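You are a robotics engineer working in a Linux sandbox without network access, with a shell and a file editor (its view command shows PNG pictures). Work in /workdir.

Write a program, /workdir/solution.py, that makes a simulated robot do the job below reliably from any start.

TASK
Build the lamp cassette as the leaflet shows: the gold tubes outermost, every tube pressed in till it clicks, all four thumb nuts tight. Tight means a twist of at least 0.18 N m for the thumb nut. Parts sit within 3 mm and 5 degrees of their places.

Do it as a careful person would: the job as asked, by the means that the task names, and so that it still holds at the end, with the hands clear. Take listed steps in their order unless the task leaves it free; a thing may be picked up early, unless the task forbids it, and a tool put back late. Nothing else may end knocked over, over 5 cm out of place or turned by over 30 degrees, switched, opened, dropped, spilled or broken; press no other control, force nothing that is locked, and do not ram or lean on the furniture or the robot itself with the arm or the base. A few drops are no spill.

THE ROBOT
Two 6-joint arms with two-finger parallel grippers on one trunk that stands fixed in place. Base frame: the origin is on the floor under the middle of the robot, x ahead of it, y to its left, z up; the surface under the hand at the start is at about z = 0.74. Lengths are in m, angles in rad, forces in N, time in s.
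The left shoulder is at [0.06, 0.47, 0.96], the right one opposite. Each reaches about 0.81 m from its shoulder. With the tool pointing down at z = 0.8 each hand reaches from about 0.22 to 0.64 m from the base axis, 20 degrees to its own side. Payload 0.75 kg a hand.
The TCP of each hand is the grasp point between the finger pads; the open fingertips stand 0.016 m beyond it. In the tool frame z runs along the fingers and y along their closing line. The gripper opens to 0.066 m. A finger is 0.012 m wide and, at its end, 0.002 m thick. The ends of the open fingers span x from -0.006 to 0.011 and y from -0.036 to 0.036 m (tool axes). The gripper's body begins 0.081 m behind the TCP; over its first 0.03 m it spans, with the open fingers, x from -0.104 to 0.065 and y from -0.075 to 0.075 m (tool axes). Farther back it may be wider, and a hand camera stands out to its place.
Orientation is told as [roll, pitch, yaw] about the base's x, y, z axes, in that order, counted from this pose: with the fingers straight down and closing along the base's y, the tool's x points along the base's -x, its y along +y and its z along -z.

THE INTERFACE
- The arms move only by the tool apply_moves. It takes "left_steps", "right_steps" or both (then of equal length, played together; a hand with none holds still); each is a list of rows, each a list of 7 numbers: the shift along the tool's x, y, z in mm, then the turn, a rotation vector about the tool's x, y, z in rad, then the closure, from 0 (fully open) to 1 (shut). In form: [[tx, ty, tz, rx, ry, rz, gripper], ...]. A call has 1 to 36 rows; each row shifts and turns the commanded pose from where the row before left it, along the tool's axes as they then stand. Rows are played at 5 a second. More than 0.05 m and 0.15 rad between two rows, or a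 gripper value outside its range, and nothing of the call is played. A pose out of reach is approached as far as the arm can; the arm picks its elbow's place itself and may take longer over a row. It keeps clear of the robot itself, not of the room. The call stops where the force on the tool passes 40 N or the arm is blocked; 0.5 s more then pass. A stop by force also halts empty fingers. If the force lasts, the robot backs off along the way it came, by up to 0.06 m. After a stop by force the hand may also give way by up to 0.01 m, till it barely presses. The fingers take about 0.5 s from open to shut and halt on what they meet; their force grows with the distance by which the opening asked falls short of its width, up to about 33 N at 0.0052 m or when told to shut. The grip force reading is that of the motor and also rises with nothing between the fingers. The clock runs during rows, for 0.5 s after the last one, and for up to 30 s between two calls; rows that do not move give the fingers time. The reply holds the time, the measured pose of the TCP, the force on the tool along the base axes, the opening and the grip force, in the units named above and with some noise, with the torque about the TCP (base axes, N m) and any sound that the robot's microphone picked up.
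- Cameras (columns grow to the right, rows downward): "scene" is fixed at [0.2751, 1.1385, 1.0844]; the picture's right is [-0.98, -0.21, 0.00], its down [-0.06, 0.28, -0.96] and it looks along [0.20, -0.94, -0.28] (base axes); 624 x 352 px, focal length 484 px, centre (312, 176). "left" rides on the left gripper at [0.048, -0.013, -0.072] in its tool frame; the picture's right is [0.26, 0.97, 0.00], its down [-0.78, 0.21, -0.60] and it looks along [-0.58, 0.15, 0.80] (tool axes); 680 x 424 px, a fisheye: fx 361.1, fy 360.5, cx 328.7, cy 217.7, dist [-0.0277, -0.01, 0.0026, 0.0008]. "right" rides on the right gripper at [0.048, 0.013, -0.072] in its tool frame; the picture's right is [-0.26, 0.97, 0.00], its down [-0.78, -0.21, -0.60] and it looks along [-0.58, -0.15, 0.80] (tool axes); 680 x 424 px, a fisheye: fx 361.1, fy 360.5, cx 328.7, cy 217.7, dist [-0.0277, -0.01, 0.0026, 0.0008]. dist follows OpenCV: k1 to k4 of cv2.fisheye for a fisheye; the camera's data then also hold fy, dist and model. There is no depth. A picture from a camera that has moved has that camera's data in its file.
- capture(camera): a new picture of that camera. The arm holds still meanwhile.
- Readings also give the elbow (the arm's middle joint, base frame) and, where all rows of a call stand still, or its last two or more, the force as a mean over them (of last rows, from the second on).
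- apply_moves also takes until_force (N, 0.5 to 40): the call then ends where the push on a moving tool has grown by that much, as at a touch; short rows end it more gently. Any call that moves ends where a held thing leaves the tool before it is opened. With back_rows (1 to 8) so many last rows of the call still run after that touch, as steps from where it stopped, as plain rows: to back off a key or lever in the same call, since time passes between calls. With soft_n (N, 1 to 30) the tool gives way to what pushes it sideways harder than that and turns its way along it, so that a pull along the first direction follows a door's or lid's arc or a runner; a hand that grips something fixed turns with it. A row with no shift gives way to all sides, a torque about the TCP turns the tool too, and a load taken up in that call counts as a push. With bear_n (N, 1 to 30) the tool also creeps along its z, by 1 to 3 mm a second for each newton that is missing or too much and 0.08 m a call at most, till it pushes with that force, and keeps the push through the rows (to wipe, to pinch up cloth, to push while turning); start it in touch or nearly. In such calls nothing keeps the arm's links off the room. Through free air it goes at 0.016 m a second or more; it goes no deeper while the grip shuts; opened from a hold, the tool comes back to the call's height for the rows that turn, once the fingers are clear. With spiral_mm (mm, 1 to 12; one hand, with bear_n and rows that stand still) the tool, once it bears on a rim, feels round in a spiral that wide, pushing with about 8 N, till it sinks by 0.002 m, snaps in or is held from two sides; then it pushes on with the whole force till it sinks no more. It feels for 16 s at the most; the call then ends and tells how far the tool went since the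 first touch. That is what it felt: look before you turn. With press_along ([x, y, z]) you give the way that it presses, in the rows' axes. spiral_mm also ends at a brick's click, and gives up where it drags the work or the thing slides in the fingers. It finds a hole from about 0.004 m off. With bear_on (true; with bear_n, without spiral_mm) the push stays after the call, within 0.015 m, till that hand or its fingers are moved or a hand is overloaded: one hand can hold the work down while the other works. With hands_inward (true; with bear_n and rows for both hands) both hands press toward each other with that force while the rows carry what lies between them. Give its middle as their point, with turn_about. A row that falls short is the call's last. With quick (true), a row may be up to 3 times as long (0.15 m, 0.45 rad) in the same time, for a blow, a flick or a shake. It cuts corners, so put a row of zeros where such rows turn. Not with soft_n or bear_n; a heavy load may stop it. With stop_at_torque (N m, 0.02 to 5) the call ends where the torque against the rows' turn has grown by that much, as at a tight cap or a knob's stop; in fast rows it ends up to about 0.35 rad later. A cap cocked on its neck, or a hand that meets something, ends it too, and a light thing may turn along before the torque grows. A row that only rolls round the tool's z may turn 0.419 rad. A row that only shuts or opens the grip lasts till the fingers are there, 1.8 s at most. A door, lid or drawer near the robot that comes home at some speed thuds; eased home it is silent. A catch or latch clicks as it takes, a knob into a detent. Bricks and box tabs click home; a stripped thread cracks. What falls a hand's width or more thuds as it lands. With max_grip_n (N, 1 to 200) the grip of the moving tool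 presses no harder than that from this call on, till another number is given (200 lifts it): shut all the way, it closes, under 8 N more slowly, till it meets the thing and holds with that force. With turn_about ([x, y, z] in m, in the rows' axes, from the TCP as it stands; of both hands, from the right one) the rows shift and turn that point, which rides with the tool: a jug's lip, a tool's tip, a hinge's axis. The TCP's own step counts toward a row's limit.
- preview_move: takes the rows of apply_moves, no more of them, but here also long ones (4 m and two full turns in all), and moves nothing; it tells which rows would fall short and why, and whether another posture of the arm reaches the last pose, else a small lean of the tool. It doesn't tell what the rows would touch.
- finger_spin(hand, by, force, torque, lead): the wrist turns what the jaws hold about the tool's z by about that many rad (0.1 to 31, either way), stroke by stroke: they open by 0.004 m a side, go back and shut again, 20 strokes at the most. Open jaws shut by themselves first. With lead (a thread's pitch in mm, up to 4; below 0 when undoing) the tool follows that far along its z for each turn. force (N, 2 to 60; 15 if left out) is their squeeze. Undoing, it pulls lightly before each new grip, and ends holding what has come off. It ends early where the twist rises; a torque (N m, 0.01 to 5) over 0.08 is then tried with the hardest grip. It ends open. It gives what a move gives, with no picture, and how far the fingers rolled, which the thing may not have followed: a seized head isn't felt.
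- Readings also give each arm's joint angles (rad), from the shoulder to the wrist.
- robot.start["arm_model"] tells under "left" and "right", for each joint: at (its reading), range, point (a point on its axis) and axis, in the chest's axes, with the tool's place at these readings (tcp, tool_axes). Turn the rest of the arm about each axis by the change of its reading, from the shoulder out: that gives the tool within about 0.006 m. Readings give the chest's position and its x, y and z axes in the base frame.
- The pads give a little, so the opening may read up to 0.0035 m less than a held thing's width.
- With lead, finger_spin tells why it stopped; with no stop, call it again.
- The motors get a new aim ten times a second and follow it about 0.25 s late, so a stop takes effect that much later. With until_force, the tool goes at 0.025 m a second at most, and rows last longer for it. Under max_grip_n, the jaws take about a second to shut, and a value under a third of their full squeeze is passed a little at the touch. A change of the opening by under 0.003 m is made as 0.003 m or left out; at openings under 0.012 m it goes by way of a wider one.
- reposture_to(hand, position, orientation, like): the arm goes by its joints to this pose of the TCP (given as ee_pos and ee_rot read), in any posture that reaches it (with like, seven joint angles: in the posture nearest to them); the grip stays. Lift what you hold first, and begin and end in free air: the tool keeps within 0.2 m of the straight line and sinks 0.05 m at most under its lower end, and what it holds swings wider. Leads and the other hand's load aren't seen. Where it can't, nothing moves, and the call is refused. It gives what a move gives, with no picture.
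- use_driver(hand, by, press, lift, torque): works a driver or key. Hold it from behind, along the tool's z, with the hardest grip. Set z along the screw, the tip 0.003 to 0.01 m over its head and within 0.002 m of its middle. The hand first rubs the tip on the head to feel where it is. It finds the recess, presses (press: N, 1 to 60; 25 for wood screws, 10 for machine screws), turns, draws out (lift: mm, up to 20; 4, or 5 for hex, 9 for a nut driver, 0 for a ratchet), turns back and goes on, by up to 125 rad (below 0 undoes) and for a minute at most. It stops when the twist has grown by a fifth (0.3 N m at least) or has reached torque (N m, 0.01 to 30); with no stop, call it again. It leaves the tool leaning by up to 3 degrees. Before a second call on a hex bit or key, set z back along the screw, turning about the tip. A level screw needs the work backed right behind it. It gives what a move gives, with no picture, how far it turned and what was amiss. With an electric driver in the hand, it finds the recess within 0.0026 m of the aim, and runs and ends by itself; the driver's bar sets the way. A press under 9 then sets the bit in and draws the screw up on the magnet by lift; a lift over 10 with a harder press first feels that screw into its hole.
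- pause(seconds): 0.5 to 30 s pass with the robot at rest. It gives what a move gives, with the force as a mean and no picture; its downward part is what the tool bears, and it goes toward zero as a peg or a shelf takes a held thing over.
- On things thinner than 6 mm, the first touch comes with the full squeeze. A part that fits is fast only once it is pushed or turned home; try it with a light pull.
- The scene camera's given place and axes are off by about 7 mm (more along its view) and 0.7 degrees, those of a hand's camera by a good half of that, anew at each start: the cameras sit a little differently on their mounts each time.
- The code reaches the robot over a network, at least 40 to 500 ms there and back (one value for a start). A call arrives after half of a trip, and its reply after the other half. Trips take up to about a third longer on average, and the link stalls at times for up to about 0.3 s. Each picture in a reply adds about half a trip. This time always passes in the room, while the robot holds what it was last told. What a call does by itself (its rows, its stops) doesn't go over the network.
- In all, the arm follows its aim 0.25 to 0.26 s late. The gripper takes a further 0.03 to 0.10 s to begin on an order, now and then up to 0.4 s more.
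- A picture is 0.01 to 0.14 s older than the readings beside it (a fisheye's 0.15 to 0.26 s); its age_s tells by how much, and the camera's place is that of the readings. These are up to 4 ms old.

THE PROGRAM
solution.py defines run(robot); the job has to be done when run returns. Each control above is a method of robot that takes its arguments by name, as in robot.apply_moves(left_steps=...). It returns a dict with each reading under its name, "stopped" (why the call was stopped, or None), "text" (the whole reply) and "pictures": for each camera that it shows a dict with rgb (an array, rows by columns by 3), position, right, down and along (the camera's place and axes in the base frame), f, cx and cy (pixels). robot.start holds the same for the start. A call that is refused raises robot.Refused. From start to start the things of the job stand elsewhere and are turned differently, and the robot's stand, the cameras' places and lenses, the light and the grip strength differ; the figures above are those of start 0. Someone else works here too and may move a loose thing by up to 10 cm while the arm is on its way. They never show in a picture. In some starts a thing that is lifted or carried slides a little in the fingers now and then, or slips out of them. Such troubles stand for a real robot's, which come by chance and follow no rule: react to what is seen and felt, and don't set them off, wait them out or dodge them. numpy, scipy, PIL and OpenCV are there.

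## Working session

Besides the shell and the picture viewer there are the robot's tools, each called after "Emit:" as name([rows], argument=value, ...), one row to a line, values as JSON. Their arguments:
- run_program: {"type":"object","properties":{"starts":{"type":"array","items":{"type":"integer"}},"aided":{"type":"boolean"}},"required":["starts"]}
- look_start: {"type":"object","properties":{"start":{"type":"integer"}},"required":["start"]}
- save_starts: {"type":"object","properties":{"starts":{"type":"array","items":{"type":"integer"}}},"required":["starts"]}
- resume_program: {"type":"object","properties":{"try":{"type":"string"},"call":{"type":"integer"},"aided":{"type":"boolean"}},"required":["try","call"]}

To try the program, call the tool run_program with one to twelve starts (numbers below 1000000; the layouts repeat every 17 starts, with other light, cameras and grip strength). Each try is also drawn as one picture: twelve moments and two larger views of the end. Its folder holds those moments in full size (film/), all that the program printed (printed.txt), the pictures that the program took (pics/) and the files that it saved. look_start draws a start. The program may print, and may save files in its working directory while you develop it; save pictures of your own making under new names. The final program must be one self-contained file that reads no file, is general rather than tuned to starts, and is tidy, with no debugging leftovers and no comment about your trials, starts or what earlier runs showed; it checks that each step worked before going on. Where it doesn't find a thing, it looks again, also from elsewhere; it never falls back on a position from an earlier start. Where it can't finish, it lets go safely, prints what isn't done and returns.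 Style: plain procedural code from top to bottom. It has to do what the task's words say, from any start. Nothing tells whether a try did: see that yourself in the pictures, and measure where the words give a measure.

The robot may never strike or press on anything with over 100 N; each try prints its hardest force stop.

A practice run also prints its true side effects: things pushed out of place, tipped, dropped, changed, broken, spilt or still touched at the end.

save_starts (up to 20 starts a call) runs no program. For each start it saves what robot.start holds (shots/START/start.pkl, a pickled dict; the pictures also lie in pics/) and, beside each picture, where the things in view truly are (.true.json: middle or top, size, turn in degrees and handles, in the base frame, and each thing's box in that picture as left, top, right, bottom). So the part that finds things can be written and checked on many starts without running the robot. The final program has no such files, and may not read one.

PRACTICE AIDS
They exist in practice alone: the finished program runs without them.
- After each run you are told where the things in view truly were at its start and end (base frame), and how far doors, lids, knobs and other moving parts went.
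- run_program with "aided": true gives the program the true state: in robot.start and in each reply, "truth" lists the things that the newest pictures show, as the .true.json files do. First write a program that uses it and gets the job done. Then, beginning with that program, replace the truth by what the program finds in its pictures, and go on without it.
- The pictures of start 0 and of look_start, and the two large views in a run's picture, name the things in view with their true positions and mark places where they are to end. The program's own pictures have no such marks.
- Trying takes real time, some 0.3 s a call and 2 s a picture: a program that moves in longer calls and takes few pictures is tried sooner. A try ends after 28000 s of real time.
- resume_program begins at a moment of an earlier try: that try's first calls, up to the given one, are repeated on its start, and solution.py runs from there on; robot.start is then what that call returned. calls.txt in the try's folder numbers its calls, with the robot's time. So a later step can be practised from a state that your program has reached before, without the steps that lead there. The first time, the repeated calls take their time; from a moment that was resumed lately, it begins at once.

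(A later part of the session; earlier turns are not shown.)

```bash
cd /workdir; cat src/g_survey.py src/h_plan.py src/y_parts.py src/z_job.py
```

```text
# ---------------------------------------------------------------- looking round

BEARINGS = np.array([25, 5, -15, -33, -50, -66]) * DEG
ROUNDS = ((0.24, 0.34), (0.36, 0.30), (0.45, 0.2), (0.2, 0.24))


def side_of(arm):
    return np.sign(arm["shoulder"][1])


def other_arm(arm):
    return ARMS[HANDS[arm["name"] == "left"]]


def outlook(arm, bearing, radius, height):
    """A pose for looking at the bench; the bearing from the shoulder counts outwards."""
    yaw = bearing * side_of(arm)
    place = arm["shoulder"][:2] + radius * np.array([np.cos(yaw), np.sin(yaw)])
    return tool_at([*place, TABLE + height], yaw, -10 * DEG)


def park(arm):
    tool = outlook(arm, 0, 0.24, 0.28)
    for _ in range(3):
        if np.linalg.norm((pose_of(arm) - tool)[:3, 3]) > 0.05:
            follow(arm, way_to(arm, tool))


def look_out(arm, tool):
    """Takes a picture from this pose and finds in it whatever lies on the table."""
    park(other_arm(arm))
    if arm["load"] is None:
        arm["grip"] = 0.0
    follow(arm, way_to(arm, tool))
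    view = look(arm)
    loose = [thing for thing in named(*QUALITY) if thing["parent"] is None]
    shown = [is_known(thing) and share_shown(view, thing, pose_of(thing)) > 0.5 for thing in loose]
    for thing in compress(loose, shown):
        may_have_slid(thing, 1)
        locate(view, thing)
    absent = set()
    for thing in sorted(compress(loose, np.logical_not(shown)), key=is_known):
        if not (is_sure(thing) or thing["name"] in absent or locate(view, thing) or is_known(thing)):
            absent.add(thing["name"])
    return view


def survey():
    """Finds the parts, and maps where the table is bare."""
    views = []
    for radius, height in ROUNDS:
        views += [look_out(ARMS[hand], outlook(ARMS[hand], bearing, radius, height)) for hand in HANDS for bearing in BEARINGS]
        if all(is_known(thing) for thing in THINGS):
            break
    SESSION["bare"] = False
    for view in views:
        view["arm"]["q"] = view["q"]
        SESSION["bare"] |= bare_table(view)
    note(SESSION["reply"])


def look_towards(place):
    """Looks at a place on the bench with the free hand that is nearer to it."""
    arm = min(ARMS.values(), key=lambda arm: np.linalg.norm(place - arm["shoulder"]) + (arm["load"] is not None))
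    way = (place - arm["shoulder"])[:2]
    radius = np.clip(np.linalg.norm(way) - 0.15, 0.22, 0.45)
    return look_out(arm, outlook(arm, np.arctan2(way[1], way[0]) * side_of(arm), radius, 0.28))


def search(thing):
    """Looks for a thing that is lost or in doubt, first where it was last seen and then all over the bench."""
    if not is_known(thing) and "last seen" in thing:
        look_towards(thing["last seen"][:3, 3])
    for radius, height in ROUNDS:
        for arm in ARMS.values():
            for bearing in BEARINGS:
                if not is_sure(thing):
                    look_out(arm, outlook(arm, bearing, radius, height))
        if is_known(thing):
            thing["trust"] = max(thing["trust"], QUALITY[thing["name"]][0])
            return
    raise RuntimeError("the %s is nowhere to be seen" % thing["name"])


def spot(view, thing):
    """Fits a thing, and first what it lies on, to a picture; what isn't there is forgotten."""
    root = root_of(thing)
    may_have_slid(root, 1)
    if not locate(view, root):
        forget(root)
    elif root is not thing and not refit(view, [thing]):
        forget(thing)
    return is_known(thing)


# ---------------------------------------------------------------- choosing grips and where the housing should stand

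# For each part: the middle of its grip (mm), and for each way to take it the hand's yaw, the width (mm) and a penalty.
GRIPS = dict(ruby=((0, 0, 0), [(0, 11.4, 0)]), gold=((0, 0, 0), [(0, 11.4, 0)]), nut=((0, 0, 12.5), [(0, 25, 0)]),
             guard=((0, 0, 14), [(0, 11, 0), (90, 38.6, 0.5)]),
             cover=((8, 0, 12.5), [(180, 52, 0), (0, 52, 1.5), (90, 16, 10), (-90, 16, 10)]))
TUBES = ("ruby", "gold")
HOPELESS = 60
HAND_BODY = np.array([(x, y, -73) for x in np.linspace(-110, 70, 13) for y in np.linspace(-80, 80, 11)]) * MM
CAMERA_BODY = np.array([(x, y, z) for x in np.linspace(-26, 26, 5) for y in np.linspace(-26, 26, 5) for z in (-25, 4)]) * MM


def opening_for(thing, width):
    return width + (9.5 if thing["name"] in TUBES else 14) * MM


def grip_at(middle, yaw, lean=0.0):
    """The tool's pose with the middle of the pads' ends on this point."""
    return tool_at(middle, yaw, lean) @ frame(-PADS)


def strain(arm, tool):
    """How awkward a pose is: near full stretch, the robot's trunk, the end of a joint's range or a straight wrist."""
    q = readings_for(arm, tool)
    read = linkage(arm, q)[0]
    span = max(np.linalg.norm(wrist_of(arm, pose)) for pose in (tool, read))
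    body = 0.226 + 0.1 * read[0, 2] + 0.016 * abs(read[0, 1]) - 0.8 * max(read[2, 3] - 0.77, 0)
    to_trunk = read[0, 3] - max(body, 0.182 + 0.04 * abs(read[0, 1]))
    to_stop = np.minimum(q - arm["limits"][:, 0], arm["limits"][:, 1] - q).min()
    excess = [(span - 0.55) / 0.0175, (span - 0.585) / 0.002, (0.016 - to_trunk) / 0.003, (0.35 - to_stop) / 0.04,
              (0.7 - q[4]) / 0.12]
    return (np.maximum(excess, 0) ** 2).sum() + (q[5] / 2.6) ** 4


def crowding(arm, tool, opening, spared):
    """A penalty for how near the hand comes to the table and to other things than the one it is after."""
    fingers = [finger["shape"]["point"][::3] + [0, finger["side"] * opening / 2, 0] for finger in arm["fingers"]]
    points = carry(tool, np.vstack(fingers + [HAND_BODY, carry(arm["mount"], CAMERA_BODY)]))
    gap = points[:, 2].min() - TABLE
    for thing in THINGS:
        if thing is not spared and is_known(thing):
            local, model = carry(inverse(pose_of(thing)), points), thing["shape"]
            local = local[((local > model["low"] - 4 * MM) & (local < model["high"] + 4 * MM)).all(1)]
            if len(local):
                gap = min(gap, *[(local @ body["normals"].T - body["levels"]).max(1).min() for body in model["solids"]])
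    return (max(3 * MM - gap, 0) / (0.6 * MM)) ** 2


def best_turn(arm, thing, pose, grip, width):
    """Of the turns that leave a thing the same, the one that suits this grip best: cost and turn."""
    rolls = np.arange(-30, 31, 10) * DEG if thing["name"] in TUBES else [0]
    turns = [frame(axes=rot_z(yaw) @ turn([angle, 0, 0])) for yaw in np.arange(0, 6.28, thing["period"] or 15 * DEG) for angle in rolls]
    tools = [pose @ turned @ grip for turned in turns]
    costs = np.array([strain(arm, tool) + (tool[2, 1] / 0.12) ** 2 for tool in tools])
    best = (np.inf, turns[costs.argmin()])
    for k in np.argsort(costs):
        if costs[k] < min(best[0], HOPELESS):
            cost = costs[k] + crowding(arm, tools[k], opening_for(thing, width), thing)
            best = min(best, (cost if cost < HOPELESS else np.inf, turns[k]), key=first)
    return best


def grips_on(arm, thing, failures):
    """The ways in which an arm can pick a thing up: cost, the tool's pose in the thing's frame, and width.
    After failures the costs are partly drawn by lot, so that another grip gets its turn."""
    middle, ways = GRIPS[thing["name"]]
    grips = []
    for yaw, width, penalty in ways:
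        for lean in range(-30, 41, 5):
            grip = grip_at(np.multiply(middle, MM), yaw * DEG, lean * DEG)
            cost, turned = best_turn(arm, thing, pose_of(thing), grip, width * MM)
            cost += penalty + (lean / 15) ** 2 + (lean / 20) ** 4 + RANDOM.uniform(0, 4 * failures)
            grips.append((cost, turned @ grip, width * MM))
    return sorted([grip for grip in grips if np.isfinite(grip[0])], key=first)


def best_grip(arm, thing, grips, goal):
    """The grip that is best both for picking a thing up and for putting it into the goal's pose."""
    best = (np.inf, None, None)
    for cost, grip, width in grips:
        if cost < best[0]:
            best = min(best, (cost + best_turn(arm, thing, goal, grip, width)[0], grip, width), key=first)
    return best


def housing_axis(towards):
    """That way along the housing's own axes which is nearest to a direction of the base."""
    axes = np.vstack([np.eye(3)[:2], -np.eye(3)[:2]])
    return axes[(axes @ pose_of(the("housing"))[:3, :3].T @ towards).argmax()]


def in_the_way(shift):
    """The things on the table that the housing would meet on a shift along one of its axes."""
    housing = the("housing")
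    way, size = unit(shift), housing["shape"]["high"]
    across = np.cross(way, [0, 0, 1])
    found = []
    for thing in THINGS:
        if thing is not housing and thing["parent"] is None and is_known(thing):
            points = carry(seen_from(housing, thing), thing["shape"]["point"])
            ahead = points @ way - np.abs(way) @ size
            beside = np.abs(points @ across) - np.abs(across) @ size
            if ((ahead > 0) & (ahead < np.linalg.norm(shift) + 10 * MM) & (beside < (12 if thing["name"] == "nut" else 4) * MM)).any():
                found.append(thing)
    return found


def near_edge():
    """The x of the table's edge in front of the robot."""
    bare = SESSION["bare"][:, np.abs(bench_grid(MAP_CELL)[0, :, 1]) < 0.5]
    return BENCH[0, 0] + MAP_CELL * np.argmax(bare.mean(1) > 0.3)


def with_best_shift(arm, plan_for, spared=None):
    """The best plan for an arm, if need be with the housing pushed towards its side: that plan and the shift."""
    housing, way = the("housing"), housing_axis([0, side_of(arm), 0])
    best, base = plan_for() + (None,), housing["base"]
    for distance in np.arange(0.03, 0.3, 0.015):
        penalty = 8 + distance / 0.03
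        if penalty > best[0] or any(thing is not spared for thing in in_the_way(distance * way)):
            break
        housing["base"] = base @ frame(distance * way)
        if pose_of(housing)[0, 3] > near_edge() + 0.085:
            cost, *plan = plan_for()
            best = min(best, (cost + penalty, *plan, distance * way), key=first)
        housing["base"] = base
    return best


def free_place(arm, thing):
    """A pose for a thing on the bare table within easy reach, clear of other things and of the housing's ways."""
    grid, free = bench_grid(MAP_CELL)[..., :2], SESSION["bare"].astype(np.uint8)
    for other in THINGS:
        if other is not thing and other["parent"] is None and is_known(other):
            points = carry(pose_of(other), other["shape"]["point"])[:, :2]
            if other["name"] == "housing":
                points = np.vstack([points, points - [0.3, 0]])
            cv2.fillConvexPoly(free, cv2.convexHull(np.int32((points - BENCH[0]) / MAP_CELL)[:, ::-1]), 0)
    room = cv2.distanceTransform(free, cv2.DIST_L2, 3) * MAP_CELL - np.linalg.norm(thing["shape"]["high"][:2])
    reach = np.linalg.norm(grid - arm["shoulder"][:2], axis=2)
    awkward = np.maximum(reach - 0.5, 0) + np.maximum(0.25 - grid[..., 0], 0)
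    merit = np.minimum(room, 0.035) - awkward - 0.02 * np.linalg.norm(grid - pose_of(thing)[:2, 3], axis=2)
    return lying(thing, grid.reshape(-1, 2)[merit.argmax()], heading(pose_of(thing)))


# ---------------------------------------------------------------- the job

def slot(number, height):
    return frame(np.array([0, (number - 2.5) * PITCH, height]) * MM)


def set_up(robot):
    SESSION.update(robot=robot, reply=robot.start, heard="")
    FILTER.update(x=np.zeros(0), P=np.zeros((0, 0)))
    THINGS.clear()
    for hand in HANDS:
        set_up_arm(robot.start, hand)
        fit_fingers(make_view(ARMS[hand], robot.start["pictures"][hand]), 7)
    housing, cradle = new_thing("housing", housing_shape(), 24), new_thing("cradle", cradle_shape(), 16)
    new_thing("guard", guard_shape(), 4)
    for yaw in (0, np.pi):
        new_thing("cover", cover_shape(), 3, 2 * np.pi)
        seat = frame(axes=rot_z(yaw)) @ frame(np.array([STUD_X - HOLE_X, 0, COVER_SEAT]) * MM)
        put(new_thing("studs", studs_shape()), housing, seat)
    for _ in range(4):
        new_thing("nut", nut_shape(), 13, 0)
    for number in range(6):
        put(new_thing("tube", tube_shape("tube"), 8), cradle, slot(number, TUBE_IN_CRADLE), (1, 0.3, 0.2), (0, 0.1, 0.2))


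def bring_housing_near():
    """Draws the housing to where the hands reach all of it; nuts that lie in its way are put aside first."""
    housing, arm = the("housing"), ARMS["left"]
    for attempt in range(10):
        search(housing)
        surplus = pose_of(housing)[0, 3] - max(near_edge() + 0.115, 0.36)
        if -0.02 < surplus < 0.015:
            return
        shift = housing_axis([-surplus, 0, 0]) * abs(surplus)
        nuts = [thing for thing in in_the_way(shift) if thing["name"] == "nut"]
        if nuts:
            grips = grips_on(arm, nuts[0], attempt // 4)
            if grips and take(arm, nuts[0], *grips[0][1:]):
                set_down(arm)
            search(nuts[0])
            continue
        while in_the_way(shift) and np.linalg.norm(shift) > 0.015:
            shift *= 0.9
        if in_the_way(shift):
            return
        shove(arm, shift, from_inside=True)


def sort_tubes():
    """Tells the ruby tubes from the gold ones."""
    cradle, tubes = the("cradle"), named("tube")
    for attempt in range(4):
        search(cradle)
        view = look_towards(pose_of(cradle)[:3, 3] + RANDOM.normal(0, 0.03 * attempt, 3))
        colours = [colour_of(view, tube) for tube in tubes]
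        if colours.count("ruby") == 4 and colours.count("gold") == 2:
            break
    missing = ["ruby"] * (4 - colours.count("ruby")) + ["gold"] * (2 - colours.count("gold"))
    if len(missing) != sum(colour not in TUBES for colour in colours):
        raise RuntimeError("the tubes' colours can't be told apart")
    for tube, colour in zip(tubes, colours):
        if colour not in TUBES:
            colour = missing.pop()
            forget(tube)
        tube.update(name=colour, shape=tube_shape(colour))


def plan_part(parts, holder, seat, failures):
    """The best choice of one of these parts and of an arm: cost, grip, width, shift of the housing, arm and part.
    As a last resort a part is only picked up, to be put down where it can be taken better."""
    plans = []
    for thing in parts:
        for arm in ARMS.values():
            grips = grips_on(arm, thing, failures)
            if grips:
                plan = with_best_shift(arm, lambda: best_grip(arm, thing, grips, pose_of(holder) @ seat), thing)
                plans += [plan + (arm, thing), (grips[0][0] + HOPELESS, *grips[0][1:], None, arm, thing)]
    return min(plans, key=first, default=(np.inf,))


def deliver(arm, holder, seat):
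    """Takes the held part to its seat; the other hand first pushes the housing within reach if need be."""
    def cost():
        return best_turn(arm, arm["load"], pose_of(holder) @ seat, seen_from(arm["load"], arm), arm["held width"])[:1]

    for spacing in np.linspace(0.75, 1.6, 7) * MM:
        search(the("housing"))
        if not still_holds(arm):
            return False
        effort, shift = with_best_shift(arm, cost)
        if np.isinf(effort):
            break
        if shift is not None:
            shove(other_arm(arm), shift)
        elif place(arm, holder, seat, spacing):
            return True
    if still_holds(arm):
        set_down(arm)
    return False


def install(name, holder, seat):
    """Fits one part of this kind into a seat; a part that has been touched is the one that it goes on with."""
    parts = [thing for thing in named(name) if not thing["home"]]
    for failures in range(8):
        for thing in [the("housing")] + parts:
            search(root_of(thing))
        cost, *plan = plan_part(parts, holder, seat, failures)
        if np.isinf(cost):
            raise RuntimeError("a %s part is out of reach" % name)
        grip, width, _, arm, thing = plan
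        parts = [thing]
        if take(arm, thing, grip, width) and deliver(arm, holder, seat):
            return
    raise RuntimeError("a %s part won't go into its seat" % name)


def plan_twist(nut):
    """The arm that is best placed to tighten a nut: cost, shift of the housing and arm."""
    def cost(arm):
        return min(strain(arm, tool_at(pose_of(nut)[:3, 3] + 22 * MM * UP, yaw)) for yaw in (-np.pi / 2, np.pi / 2)),
    return min((with_best_shift(arm, lambda: cost(arm)) + (arm,) for arm in ARMS.values()), key=first)


def tighten_nut(nut):
    for _ in range(5):
        search(the("housing"))
        cost, shift, arm = plan_twist(nut)
        if shift is not None:
            shove(other_arm(arm), shift)
        elif cost < HOPELESS and tighten(arm, nut):
            return
    raise RuntimeError("a thumb nut isn't tight")


def build():
    housing = the("housing")
    survey()
    bring_housing_near()
    sort_tubes()
    for number in (1, 2, 3, 4):
        install("ruby", housing, slot(number, TUBE_IN_CLIPS))
    for number in (0, 5):
        install("gold", housing, slot(number, TUBE_IN_CLIPS))
    install("guard", housing, frame([0, 0, GUARD_SEAT * MM]))
    ends = sorted(named("studs"), key=lambda studs: -pose_of(studs)[:2, 3].sum())
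    for studs in ends:
        install("cover", studs, np.eye(4))
    for studs in ends:
        for y in (-STUD_Y, STUD_Y):
            install("nut", studs, frame(np.array([HOLE_X, y, PLATE]) * MM))
    for nut in sorted(named("nut"), key=lambda nut: np.linalg.norm(pose_of(nut)[:3, 3] - ARMS["left"]["shoulder"])):
        tighten_nut(nut)


def run(robot):
    set_up(robot)
    try:
        build()
        print("The lamp cassette is built.")
    except RuntimeError as trouble:
        print("The lamp cassette isn't finished:", trouble)
    for arm in ARMS.values():
        if still_holds(arm):
            set_down(arm)
        park(arm)
```

```bash
cd /workdir; cat src/d_vision.py; cat dev/wrap.py dev/trace.py; tail -30 /tmp/bash_jobs.1000/fffa8b9439ca/stdout
```

```text
# ---------------------------------------------------------------- pictures

TONES = np.array([[0.2, 0.2, 0.2], [0.7, -0.7, 0], [0.4, 0.4, -0.8]], np.float32)
RANDOM = np.random.default_rng(0)


def tones(rgb):
    """Log brightness and two log colour ratios: steps in these don't depend on exposure or colour cast."""
    return np.log(np.asarray(rgb, np.float32) + 10) @ TONES.T


def make_view(arm, picture):
    arm["q"] = joints_for(arm, camera_frame(picture) @ inverse(arm["mount"]))
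    fade_drift(arm)
    rgb = cv2.GaussianBlur(picture["rgb"].astype(np.float32), (0, 0), 0.8)
    return dict(arm=arm, q=arm["q"], rgb=rgb, size=np.array(rgb.shape[1::-1]), dist=np.array(picture["dist"]),
                focal=np.array([picture["f"], picture["fy"]]), centre=np.array([picture["cx"], picture["cy"]]))


def lens_of(view):
    zoom, stretch, dx, dy, bend = FILTER["x"][view["arm"]["lens"]]
    return view["focal"] + [zoom, zoom + stretch], view["centre"] + [dx, dy], view["dist"] + [bend, 0, 0, 0]


def bulge(angle, k):
    square = angle * angle
    return 1 + square * (k[0] + square * (k[1] + square * (k[2] + square * k[3])))


def pixels_of(view, points):
    """Pixels of points that are given in the camera's frame."""
    focal, centre, k = lens_of(view)
    off_axis = np.hypot(points[..., 0], points[..., 1]) + 1e-12
    angle = np.minimum(np.arctan2(off_axis, points[..., 2]), 1.5)
    return points[..., :2] * (angle * bulge(angle, k) / off_axis)[..., None] * focal + centre


def rays_of(view, pixels):
    focal, centre, k = lens_of(view)
    flat = (pixels - centre) / focal
    angle = radius = np.linalg.norm(flat, axis=-1)
    for _ in range(4):
        angle = radius / bulge(angle, k)
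    return np.concatenate([unit(flat) * np.sin(angle)[..., None], np.cos(angle)[..., None]], -1)


def in_picture(view, pixels, margin=3):
    inside = ((pixels > margin) & (pixels < view["size"] - 1 - margin)).all(-1)
    return inside & (np.linalg.norm(pixels - view["centre"], axis=-1) < 355)


def sample(image, pixels):
    pixels = pixels.astype(np.float32)
    return cv2.remap(image, pixels[..., 0], pixels[..., 1], cv2.INTER_LINEAR, borderMode=cv2.BORDER_REPLICATE)


def cast(eye, rays, things):
    """For each ray what it meets first: distance, expected colour and the solid's id (0 for the table)."""
    depth = np.where(rays[:, 2] < -1e-3, (TABLE - eye[2]) / np.minimum(rays[:, 2], -1e-3), 9.0) + 0.2 * MM
    colour = np.tile(np.float32(COLOURS["table"]), (len(rays), 1))
    owner = np.zeros(len(rays), np.int64)
    for thing in things:
        pose, model = pose_of(thing), thing["shape"]
        origin, ways = carry(inverse(pose), eye), rays @ pose[:3, :3]
        offsets = model["centres"] - origin
        room = (offsets ** 2).sum(1) - model["radii"] ** 2
        near = offsets @ ways.T > np.where(room > 0, np.sqrt(np.abs(room)), -9)[:, None]
        for body, chosen in zip(model["solids"], near):
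            chosen = np.flatnonzero(chosen)
            if len(chosen) == 0:
                continue
            slope = body["normals"] @ ways[chosen].T + 1e-12
            reach = (body["levels"] - body["normals"] @ origin)[:, None] / slope
            entry = np.where(slope < 0, reach, -9)
            front = entry.max(0)
            hit = (front < np.where(slope > 0, reach, 9).min(0)) & (front > 0) & (front < depth[chosen])
            upward = (body["normals"] @ pose[2, :3])[entry[:, hit].argmax(0)]
            chosen = chosen[hit]
            depth[chosen], owner[chosen] = front[hit], id(thing)
            paint = np.array(COLOURS[body["colour"]])
            shade = 1 if body["colour"] in METALS else 0.7 * np.sqrt(paint / paint.max())
            colour[chosen] = paint * shade ** (1 - np.abs(upward))[:, None]
    return depth, colour, owner


def scenery(view):
    return [thing for thing in THINGS if is_known(thing)] + view["arm"]["fingers"]


def expected_edges(view, things, spacing):
    """Points on the things' visible edges: pixel, normal, colour step across, and slopes of the pixel along
    the normal for a twist of the things and for the lens."""
    camera = camera_and_slopes(view["arm"])[0]
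    eye, to_camera = camera[:3, 3], inverse(camera)
    found = []
    for thing in things:
        pose, model = pose_of(thing), thing["shape"]
        sight = carry(inverse(pose), eye) - model["point"]
        front = [(sight * face).sum(1) > 0 for face in model["faces"]]
        seen = np.linalg.norm(np.cross(sight, model["way"]), axis=1) / (sight ** 2).sum(1) * view["focal"][0]
        keep = np.where(model["smooth"], front[0] ^ front[1], front[0] | front[1])
        keep &= (model["lot"] < seen * model["length"] / spacing) & (seen * np.linalg.norm(sight, axis=1) > 100)
        if "side" in thing:
            keep &= model["point"][:, 2] > -12 * MM
        found.append(np.c_[carry(pose, model["point"][keep]), model["way"][keep] @ pose[:3, :3].T, model["smooth"][keep]])
    found = np.vstack(found)
    pixels = pixels_of(view, carry(to_camera, found[:, :3]))
    keep = in_picture(view, pixels)
    points, ways, slack, pixels = found[keep, :3], found[keep, 3:6], 0.02 + 0.05 * found[keep, 6], pixels[keep]
    normals = unit(pixels_of(view, carry(to_camera, points + 1e-5 * ways)) - pixels)[:, ::-1] * [-1, 1]
    sides = np.stack([pixels + 0.9 * normals, pixels - 0.9 * normals])
    depth, colour, owner = cast(eye, rays_of(view, sides).reshape(-1, 3) @ camera[:3, :3].T, scenery(view))
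    distance = np.linalg.norm(points - eye, axis=1)
    behind = depth.reshape(2, -1) / distance - 1
    own = np.isin(owner, [id(thing) for thing in things]).reshape(2, -1)
    step = np.subtract(*tones(colour).reshape(2, -1, 3))
    keep = (own & (np.abs(behind) < slack)).any(0) & (behind > -1.5 * slack).all(0) & (np.linalg.norm(step, axis=1) > 0.06)
    if "side" not in things[0]:
        keep &= ~sample(finger_mask(view), pixels[None])[0].astype(bool) if len(pixels) else keep
    points, pixels, normals, step = points[keep], pixels[keep], normals[keep], step[keep]
    slope = np.stack([((pixels_of(view, carry(to_camera, points + 1e-6 * axis)) - pixels) * normals).sum(1) / 1e-6
                      for axis in np.eye(3)], 1)
    flat = (pixels - view["centre"]) / view["focal"]
    outward = (flat * normals).sum(1)
    lens = np.c_[outward, flat[:, 1] * normals[:, 1], normals, outward * (flat ** 2).sum(1) * view["focal"][0]]
    return pixels, normals, step, np.c_[slope, np.cross(points, slope), lens]


def outline_mask(view, things):
    """Where these things cover the picture, with a margin."""
    to_camera = inverse(camera_and_slopes(view["arm"])[0])
    mask = np.zeros(view["size"][::-1], np.uint8)
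    for thing in things:
        model = thing["shape"]
        pixels = pixels_of(view, carry(to_camera @ pose_of(thing), model["point"])).astype(np.int32)
        for number in range(len(model["solids"])):
            cv2.fillConvexPoly(mask, cv2.convexHull(pixels[model["number"] == number]), 1)
    return cv2.dilate(mask, np.ones((9, 9), np.uint8))


def finger_mask(view):
    if "fingers" not in view:
        view["fingers"] = outline_mask(view, view["arm"]["fingers"])
    return view["fingers"]


def edge_candidates(view, pixels, normals, step, reach):
    """The places along each normal where the picture has such a colour step, and how well (0 to 1)."""
    along = np.arange(-reach - 2, reach + 2.1)
    line = pixels[:, None] + along[None, :, None] * normals[:, None]
    across = normals[:, None, ::-1] * [-1.5, 1.5]
    profile = (sample(view["rgb"], line) + sample(view["rgb"], line + across) + sample(view["rgb"], line - across)) / 3
    level = cv2.GaussianBlur(profile, (13, 1), 4, borderType=cv2.BORDER_REPLICATE)[:, 1:-1] + 10
    change = ((profile[:, 2:] - profile[:, :-2]) / level) @ TONES.T
    size = np.linalg.norm(step, axis=1, keepdims=True)
    match = (change * (step / size)[:, None]).sum(2)
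    astray = np.linalg.norm((change - match[..., None] * (step / size)[:, None]) * [0.4, 1, 1], axis=2)
    before, middle, after = match[:, :-2], match[:, 1:-1], match[:, 2:]
    score = np.clip((middle - 0.6 * astray[:, 1:-1] - 0.015) / np.minimum(0.25 * size, 0.15), 0, 1)
    score *= (middle >= before) & (middle > after)
    place = along[2:-2] + np.clip(0.5 * (after - before) / np.maximum(2 * middle - before - after, 1e-6), -0.5, 0.5)
    best = np.argsort(-score - 0.1 * score * middle, axis=1)[:, :2 + int(reach) // 6]
    return np.take_along_axis(place, best, 1).astype(np.float32), np.take_along_axis(score, best, 1).astype(np.float32)


def agreement(place, score, shifts, sigma):
    return score * np.exp(-0.5 * ((place - shifts[..., None]) / sigma) ** 2)


def best_guess(place, score, worth, slopes, spread, sigma):
    """Searches the likely changes of pose and lens for the one under which most edges agree."""
    values, vectors = np.linalg.eigh(spread)
    root = vectors * np.sqrt(np.maximum(values, 0))
    effect = (slopes @ root).astype(np.float32)
    best = np.zeros((1, len(root)))
    for scale in (1.0, 1.0, 0.6, 0.4, 0.25, 0.15):
        tries = np.vstack([best, best[RANDOM.integers(len(best), size=250)] + scale * RANDOM.normal(size=(250, len(root)))])
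        merit = agreement(place, score, tries.astype(np.float32) @ effect.T, max(1.5, 0.4 * scale * sigma)).max(2) @ worth
        best = tries[np.argsort(0.001 * (tries ** 2).sum(1) - merit / worth.sum())[:5]]
    return root @ best[0]


def rarity(normals):
    """More weight for the edges that run in a way in which few others do."""
    share = (np.linalg.svd(normals, full_matrices=False)[0] ** 2).sum(1)
    return np.minimum(share / share.mean(), 3)


def fit(view, things, spacing=4):
    """Moves the filter so that the things, as one body, meet their edges in the picture.
    Returns the share of the expected edges that were found, or None where too little is in view."""
    arm, start, P = view["arm"], FILTER["x"].copy(), FILTER["P"]
    for stage in range(5):
        pixels, normals, step, slopes = expected_edges(view, things, spacing)
        if len(pixels) < 20:
            FILTER["x"] = start
            return None
        link = np.vstack([pose_and_slopes(things[0])[1] - camera_and_slopes(arm)[1], np.eye(len(start))[arm["lens"]]])
        spread = link @ P @ link.T
        worth = np.minimum(np.linalg.norm(step, axis=1) / 0.4, 1) * rarity(normals)
        if stage == 0:
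            sigma = float(np.clip(np.sqrt(((slopes @ spread) * slopes).sum(1).mean()), 1.5, 18))
        place, score = edge_candidates(view, pixels, normals, step, np.ceil(2.5 * sigma + 1))
        change, done = np.zeros(11), link @ (FILTER["x"] - start)
        if stage == 0 and sigma > 2.5:
            few = slice(None, None, 1 + len(place) // 300)
            change = best_guess(place[few], score[few], worth[few], slopes[few], spread, sigma)
        for width in np.geomspace(max(0.35 * sigma, 1.2), max(0.15 * sigma, 0.8), 6):
            votes = agreement(place, score, slopes @ change, width)
            chosen = np.take_along_axis(place, votes.argmax(1)[:, None], 1)[:, 0]
            weight = worth * votes.max(1) / (votes.max(1) + 0.2)
            weight /= (3 + weight.sum() / 60) * max(width, 0.8) ** 2 * 0.6
            firmness = slopes.T @ (weight[:, None] * slopes)
            gain = np.linalg.inv(np.eye(11) + firmness @ spread)
            pull = gain @ (slopes.T @ (weight * chosen) + firmness @ done)
            change = spread @ pull - done
        FILTER["x"] = start + P @ link.T @ pull
        if sigma <= 2 and stage > 0 and np.abs(slopes @ change).max() < 1:
            break
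        sigma = max(1.5, 0.4 * sigma)
    P = P - P @ link.T @ gain @ firmness @ link @ P
    FILTER["P"] = (P + P.T) / 2
    return float(np.minimum(2 * agreement(place, score, slopes @ change, 1.5).max(1), 1) @ worth / worth.sum())


import pickle as _pk,traceback as _tb,time as _tm,os as _os
np.set_printoptions(precision=2,suppress=True,linewidth=200)
LOG=[];FITS=[]
import builtins as _bi
def print(*a):
    with open('trace.txt','a') as f: _bi.print(*a,file=f)
    if str(a[0]).startswith(('The lamp','Traceback','calls')): _bi.print(*a)
def _extra(r): return [l for l in r['text'].split('\n') if l and not l.startswith(('time','stops so far','left_','right_','chest','left joints allow','right joints allow'))]
class _Proxy:
    def __init__(s,robot): s.r=robot;s.start=robot.start;s.Refused=robot.Refused;LOG.append(('start',robot.start,None))
    def __getattr__(s,n):
        def f(**k):
            try: r=getattr(s.r,n)(**k)
            except s.Refused as e:
                LOG.append(('refused',{'refused':str(e)},(n,k)));print('   [%d %s] REFUSED'%(len(LOG)-1,n),str(e)[:300]);raise
            LOG.append(('',r,(n,k)))
            if n not in('capture','preview_move') and (_extra(r) or r['stopped']): print('   [%d t=%.0f %s]'%(len(LOG)-1,r['time'],n),(' | '.join(_extra(r)) or r['stopped'])[:260])
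            return r
        return f
def say(*a): print('[%d t=%.0f]'%(len(LOG)-1,SESSION['reply']['time']),*a)
def six(p): return np.r_[p[:3,3]/MM,turn_of(p)/DEG]
def cal(a):
    x=FILTER['x'];return 'off %s sag %s stand %s seat %s %s lens %s'%(x[a['offset']]/DEG,x[a['sag']]/DEG,x[a['stand']]/MM,x[a['seat'][:3]]/MM,x[a['seat'][3:]]/DEG,x[a['lens']]*[1,1,1,1,100])
def tag(t): return t['name']+(str([id(o) for o in THINGS].index(id(t))) if 'slot' in t else '')
def true_of(th):
    key={'tube':'tube','studs':'housing'}.get(th['name'],th['name']);p=pose_of(th)[:3,3]
    for e in LOG[::-1]:
        T=[t for t in e[1].get('truth') or [] if key in t['name']]
        if 'pictures' in e[1] and e[1]['pictures']:
            if not T: return None
            t=min(T,key=lambda t:np.linalg.norm(np.array(t['centre'])-p));return t['centre'],t['yaw'],t['tilt']
def snapshot():
    return dict(x=FILTER['x'].copy(),T=[(t['name'],pose_of(t) if is_known(t) else None) for t in THINGS],width={h:a['width'] for h,a in ARMS.items()})
SNAP={}
_fit=fit
def fit(view,things,*a,**k):
    b=inverse(pose_of(view['arm']))@pose_of(things[0]);q=_fit(view,things,*a,**k);c=inverse(pose_of(view['arm']))@pose_of(things[0])
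    FITS.append('%s %s %s'%(tag(things[0]),q and '%.2f'%q,np.round((c-b)[:3,3]/MM,1)));return q
def flush():
    if FITS:
        i=max(k for k,e in enumerate(LOG) if e[1].get('pictures'));print('   <%d>'%i,' | '.join(FITS));FITS.clear();SNAP[i]=snapshot()
_note=note
def note(reply):
    flush();return _note(reply)
def checkpoint(name):
    _pk.dump((ARMS,THINGS,FILTER,{k:v for k,v in SESSION.items() if k not in('robot','reply')}),open('ck_%s.pkl'%name,'wb'));say('checkpoint',name)
def restore(robot,run,name):
    a,t,f,w=_pk.load(open('/workdir/runs/%s/ck_%s.pkl'%(run,name),'rb'))
    ARMS.update(a);THINGS[:]=t;FILTER.update(f);SESSION.update(w);SESSION.update(robot=robot,reply=robot.start,heard='')
if _os.path.exists('/workdir/dev/trace.py'): exec(open('/workdir/dev/trace.py').read())
_run=run
def run(robot):
    t0=_tm.time()
    try: _run(_Proxy(robot))
    except Exception: print(_tb.format_exc())
    flush();_pk.dump(LOG,open('log.pkl','wb'));_pk.dump((SNAP,ARMS,THINGS),open('snap.pkl','wb'))
    print('calls %d pictures %d real %.0f cpu %.0f'%(len(LOG),sum(bool(e[1].get('pictures')) for e in LOG),_tm.time()-t0,_tm.process_time()))
import json as _json
STEP=[0];RESUME=None
if _os.path.exists('/workdir/dev/resume.json'): RESUME=_json.load(open('/workdir/dev/resume.json'))
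def _top(f):
    def g(*a,**k):
        STEP[0]+=1
        if RESUME and STEP[0]<RESUME[1]: return
        flush();checkpoint(str(STEP[0]));say('=====',f.__name__,[x if isinstance(x,str) else tag(x) for x in a if not isinstance(x,np.ndarray)]);return f(*a,**k)
    return g
survey,bring_housing_near,sort_tubes,install,tighten_nut=map(_top,(survey,bring_housing_near,sort_tubes,install,tighten_nut))
_set_up=set_up
def set_up(robot):
    if RESUME: restore(robot,RESUME[0],str(RESUME[1]))
    else: _set_up(robot)
def _after(name,msg):
    f=globals()[name]
    def g(*a,**k):
        r=f(*a,**k);flush()
        try: m=msg(r,*a,**k)
        except Exception as e: m='trace error %r'%e
        if m: say(name,m)
        return r
    globals()[name]=g
CUR={}
def _err(arm):
    th=arm['load']
    if th is None or 'seat' not in CUR: return ''
    e=inverse(CUR['seat'])@seen_from(CUR['holder'],th)
    if th['period']: e=e@frame(axes=rot_z(-round(heading(e)/th['period'])*th['period']))
    else: e=e@frame(axes=rot_z(-heading(e)))
    return 'err %s'%six(e)
_place=place
def place(arm,holder,seat,sp):
    CUR.update(holder=holder,seat=seat);th=arm['load'];r=_place(arm,holder,seat,sp);flush()
    say('place',tag(th),r,is_known(th) and is_known(holder) and (six(inverse(seat)@seen_from(holder,th))[:5],true_of(th)));CUR.clear();return r
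_after('plan_part',lambda r,*a:'cost %.1f'%r[0]+(' %s %s lean %.0f width %.0f shift %s'%(r[4]['name'],tag(r[5]),-np.degrees(np.arcsin(r[1][2,0])),r[2]/MM,r[3]) if len(r)>1 and r[1] is not None else ''))
_after('plan_twist',lambda r,*a:'cost %.1f %s %s'%(r[0],r[1],r[2]['name']))
_after('take',lambda r,arm,th,g,w:'%s %s width %.1f in hand %s'%(tag(th),r,arm['width']/MM,six(seen_from(arm,th)@g) if r else ''))
_after('inspect_seat',lambda r,arm,h,**k:'%s %s'%(r,_err(arm) if r else ''))
_after('shove',lambda r,arm,sh,**k:'%s -> %s true %s'%(sh,is_known(the('housing')) and (pose_of(the('housing'))[:2,3]/MM,heading(pose_of(the('housing')))/DEG),is_known(the('housing')) and true_of(the('housing'))))
_after('sort_tubes',lambda r:str([t['name'] for t in named('ruby','gold')]))
_after('twists_on',lambda r,arm,n:'%.3f q %.2f'%(r,arm['q'][5]))
_after('tighten',lambda r,arm,n:'%s %s'%(r,is_known(n) and (seen_from(n['parent'],n)[:3,3]/MM,true_of(n))))
_after('is_tipped',lambda r,th:r and 'TIPPED')
_after('survey',lambda r:str(['%s %.2f'%(tag(t),t['trust']) for t in named(*QUALITY)]))
_after('forget',lambda r,th:tag(th))
_after('settle',lambda r,arm,tool,*a:'%s miss %.2f'%(r,miss(arm,tool)/MM) if miss(arm,tool)>1.6*MM or not r else '')
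_sink=sink;_swing=swing;ZS=[]
def swing(arm,aim):
    r=_swing(arm,aim);ZS.append(pose_of(arm)[:3,3]/MM);return r
def sink(arm,depth,*a,**k):
    e0=_err(arm);ZS.clear();p=pose_of(arm)[:3,3]/MM;_sink(arm,depth,*a,**k)
    say('sink from',e0,'dz',np.round([z[2]-p[2] for z in ZS],1),'dxy',np.round([np.linalg.norm((z-p)[:2]) for z in ZS[:3]],1),'to',_err(arm))
_play=play
def play(arm,aims,rest=0,pace=1.0,**o):
    r=_play(arm,aims,rest,pace,**o)
    if pace==0.12: say('stroke',arm['name'],r,SESSION['reply'][arm['name']+'_ft_force'],'tips z %.1f lean %.0f'%((carry(pose_of(arm),TIPS)[2]-TABLE)/MM,np.degrees(np.arccos(-pose_of(arm)[2,2]))))
    return r
102:10/250 104:4/200 107:5/200 108:6/245 109:7/200 110:11/195 111:9/245 115:6/255 116:12/290 117:10/175 118:6/200 117:10/175 119:13/255 120:15?/290 122:10/255 123:7/300 127:11/195 128:10/245 129:74/215 130:5/250 131:9/295 132:7/255 133:5/300 
 o mean 11.41123326387118
102:10/255 104:4/200 107:5/205 108:6/250 109:8/205 110:9/195 111:9/245 115:8/255 116:6/300 117:10/175 118:6/200 117:9/175 119:12/255 120:21?/280 122:28/255 123:7/300 127:9/195 128:10/245 129:10/300 130:5/250 131:9/295 132:7/255 133:6/300 
 r mean 9.337090150101377
102:9/255 104:4/200 107:5/205 108:7/250 109:7/200 110:11/195 111:9/245 115:20/255 116:5/300 117:8/175 118:7/200 117:7/175 119:13/255 120:13?/295 122:8/255 123:6/300 127:11/195 128:10/245 129:10/295 130:5/250 131:8/295 132:7/255 133:5/300 
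 n mean 8.47654148950057
102:9/255 104:4/200 107:5/205 108:6/250 109:8/205 110:9/195 111:9/245 115:8/255 116:6/300 117:7/175 118:8/200 117:8/175 119:13/255 120:15?/285 122:20/255 123:6/300 127:9/195 128:10/245 129:9/300 130:4/250 131:8/295 132:7/255 133:4/300 
 nr mean 8.416374223568651
```

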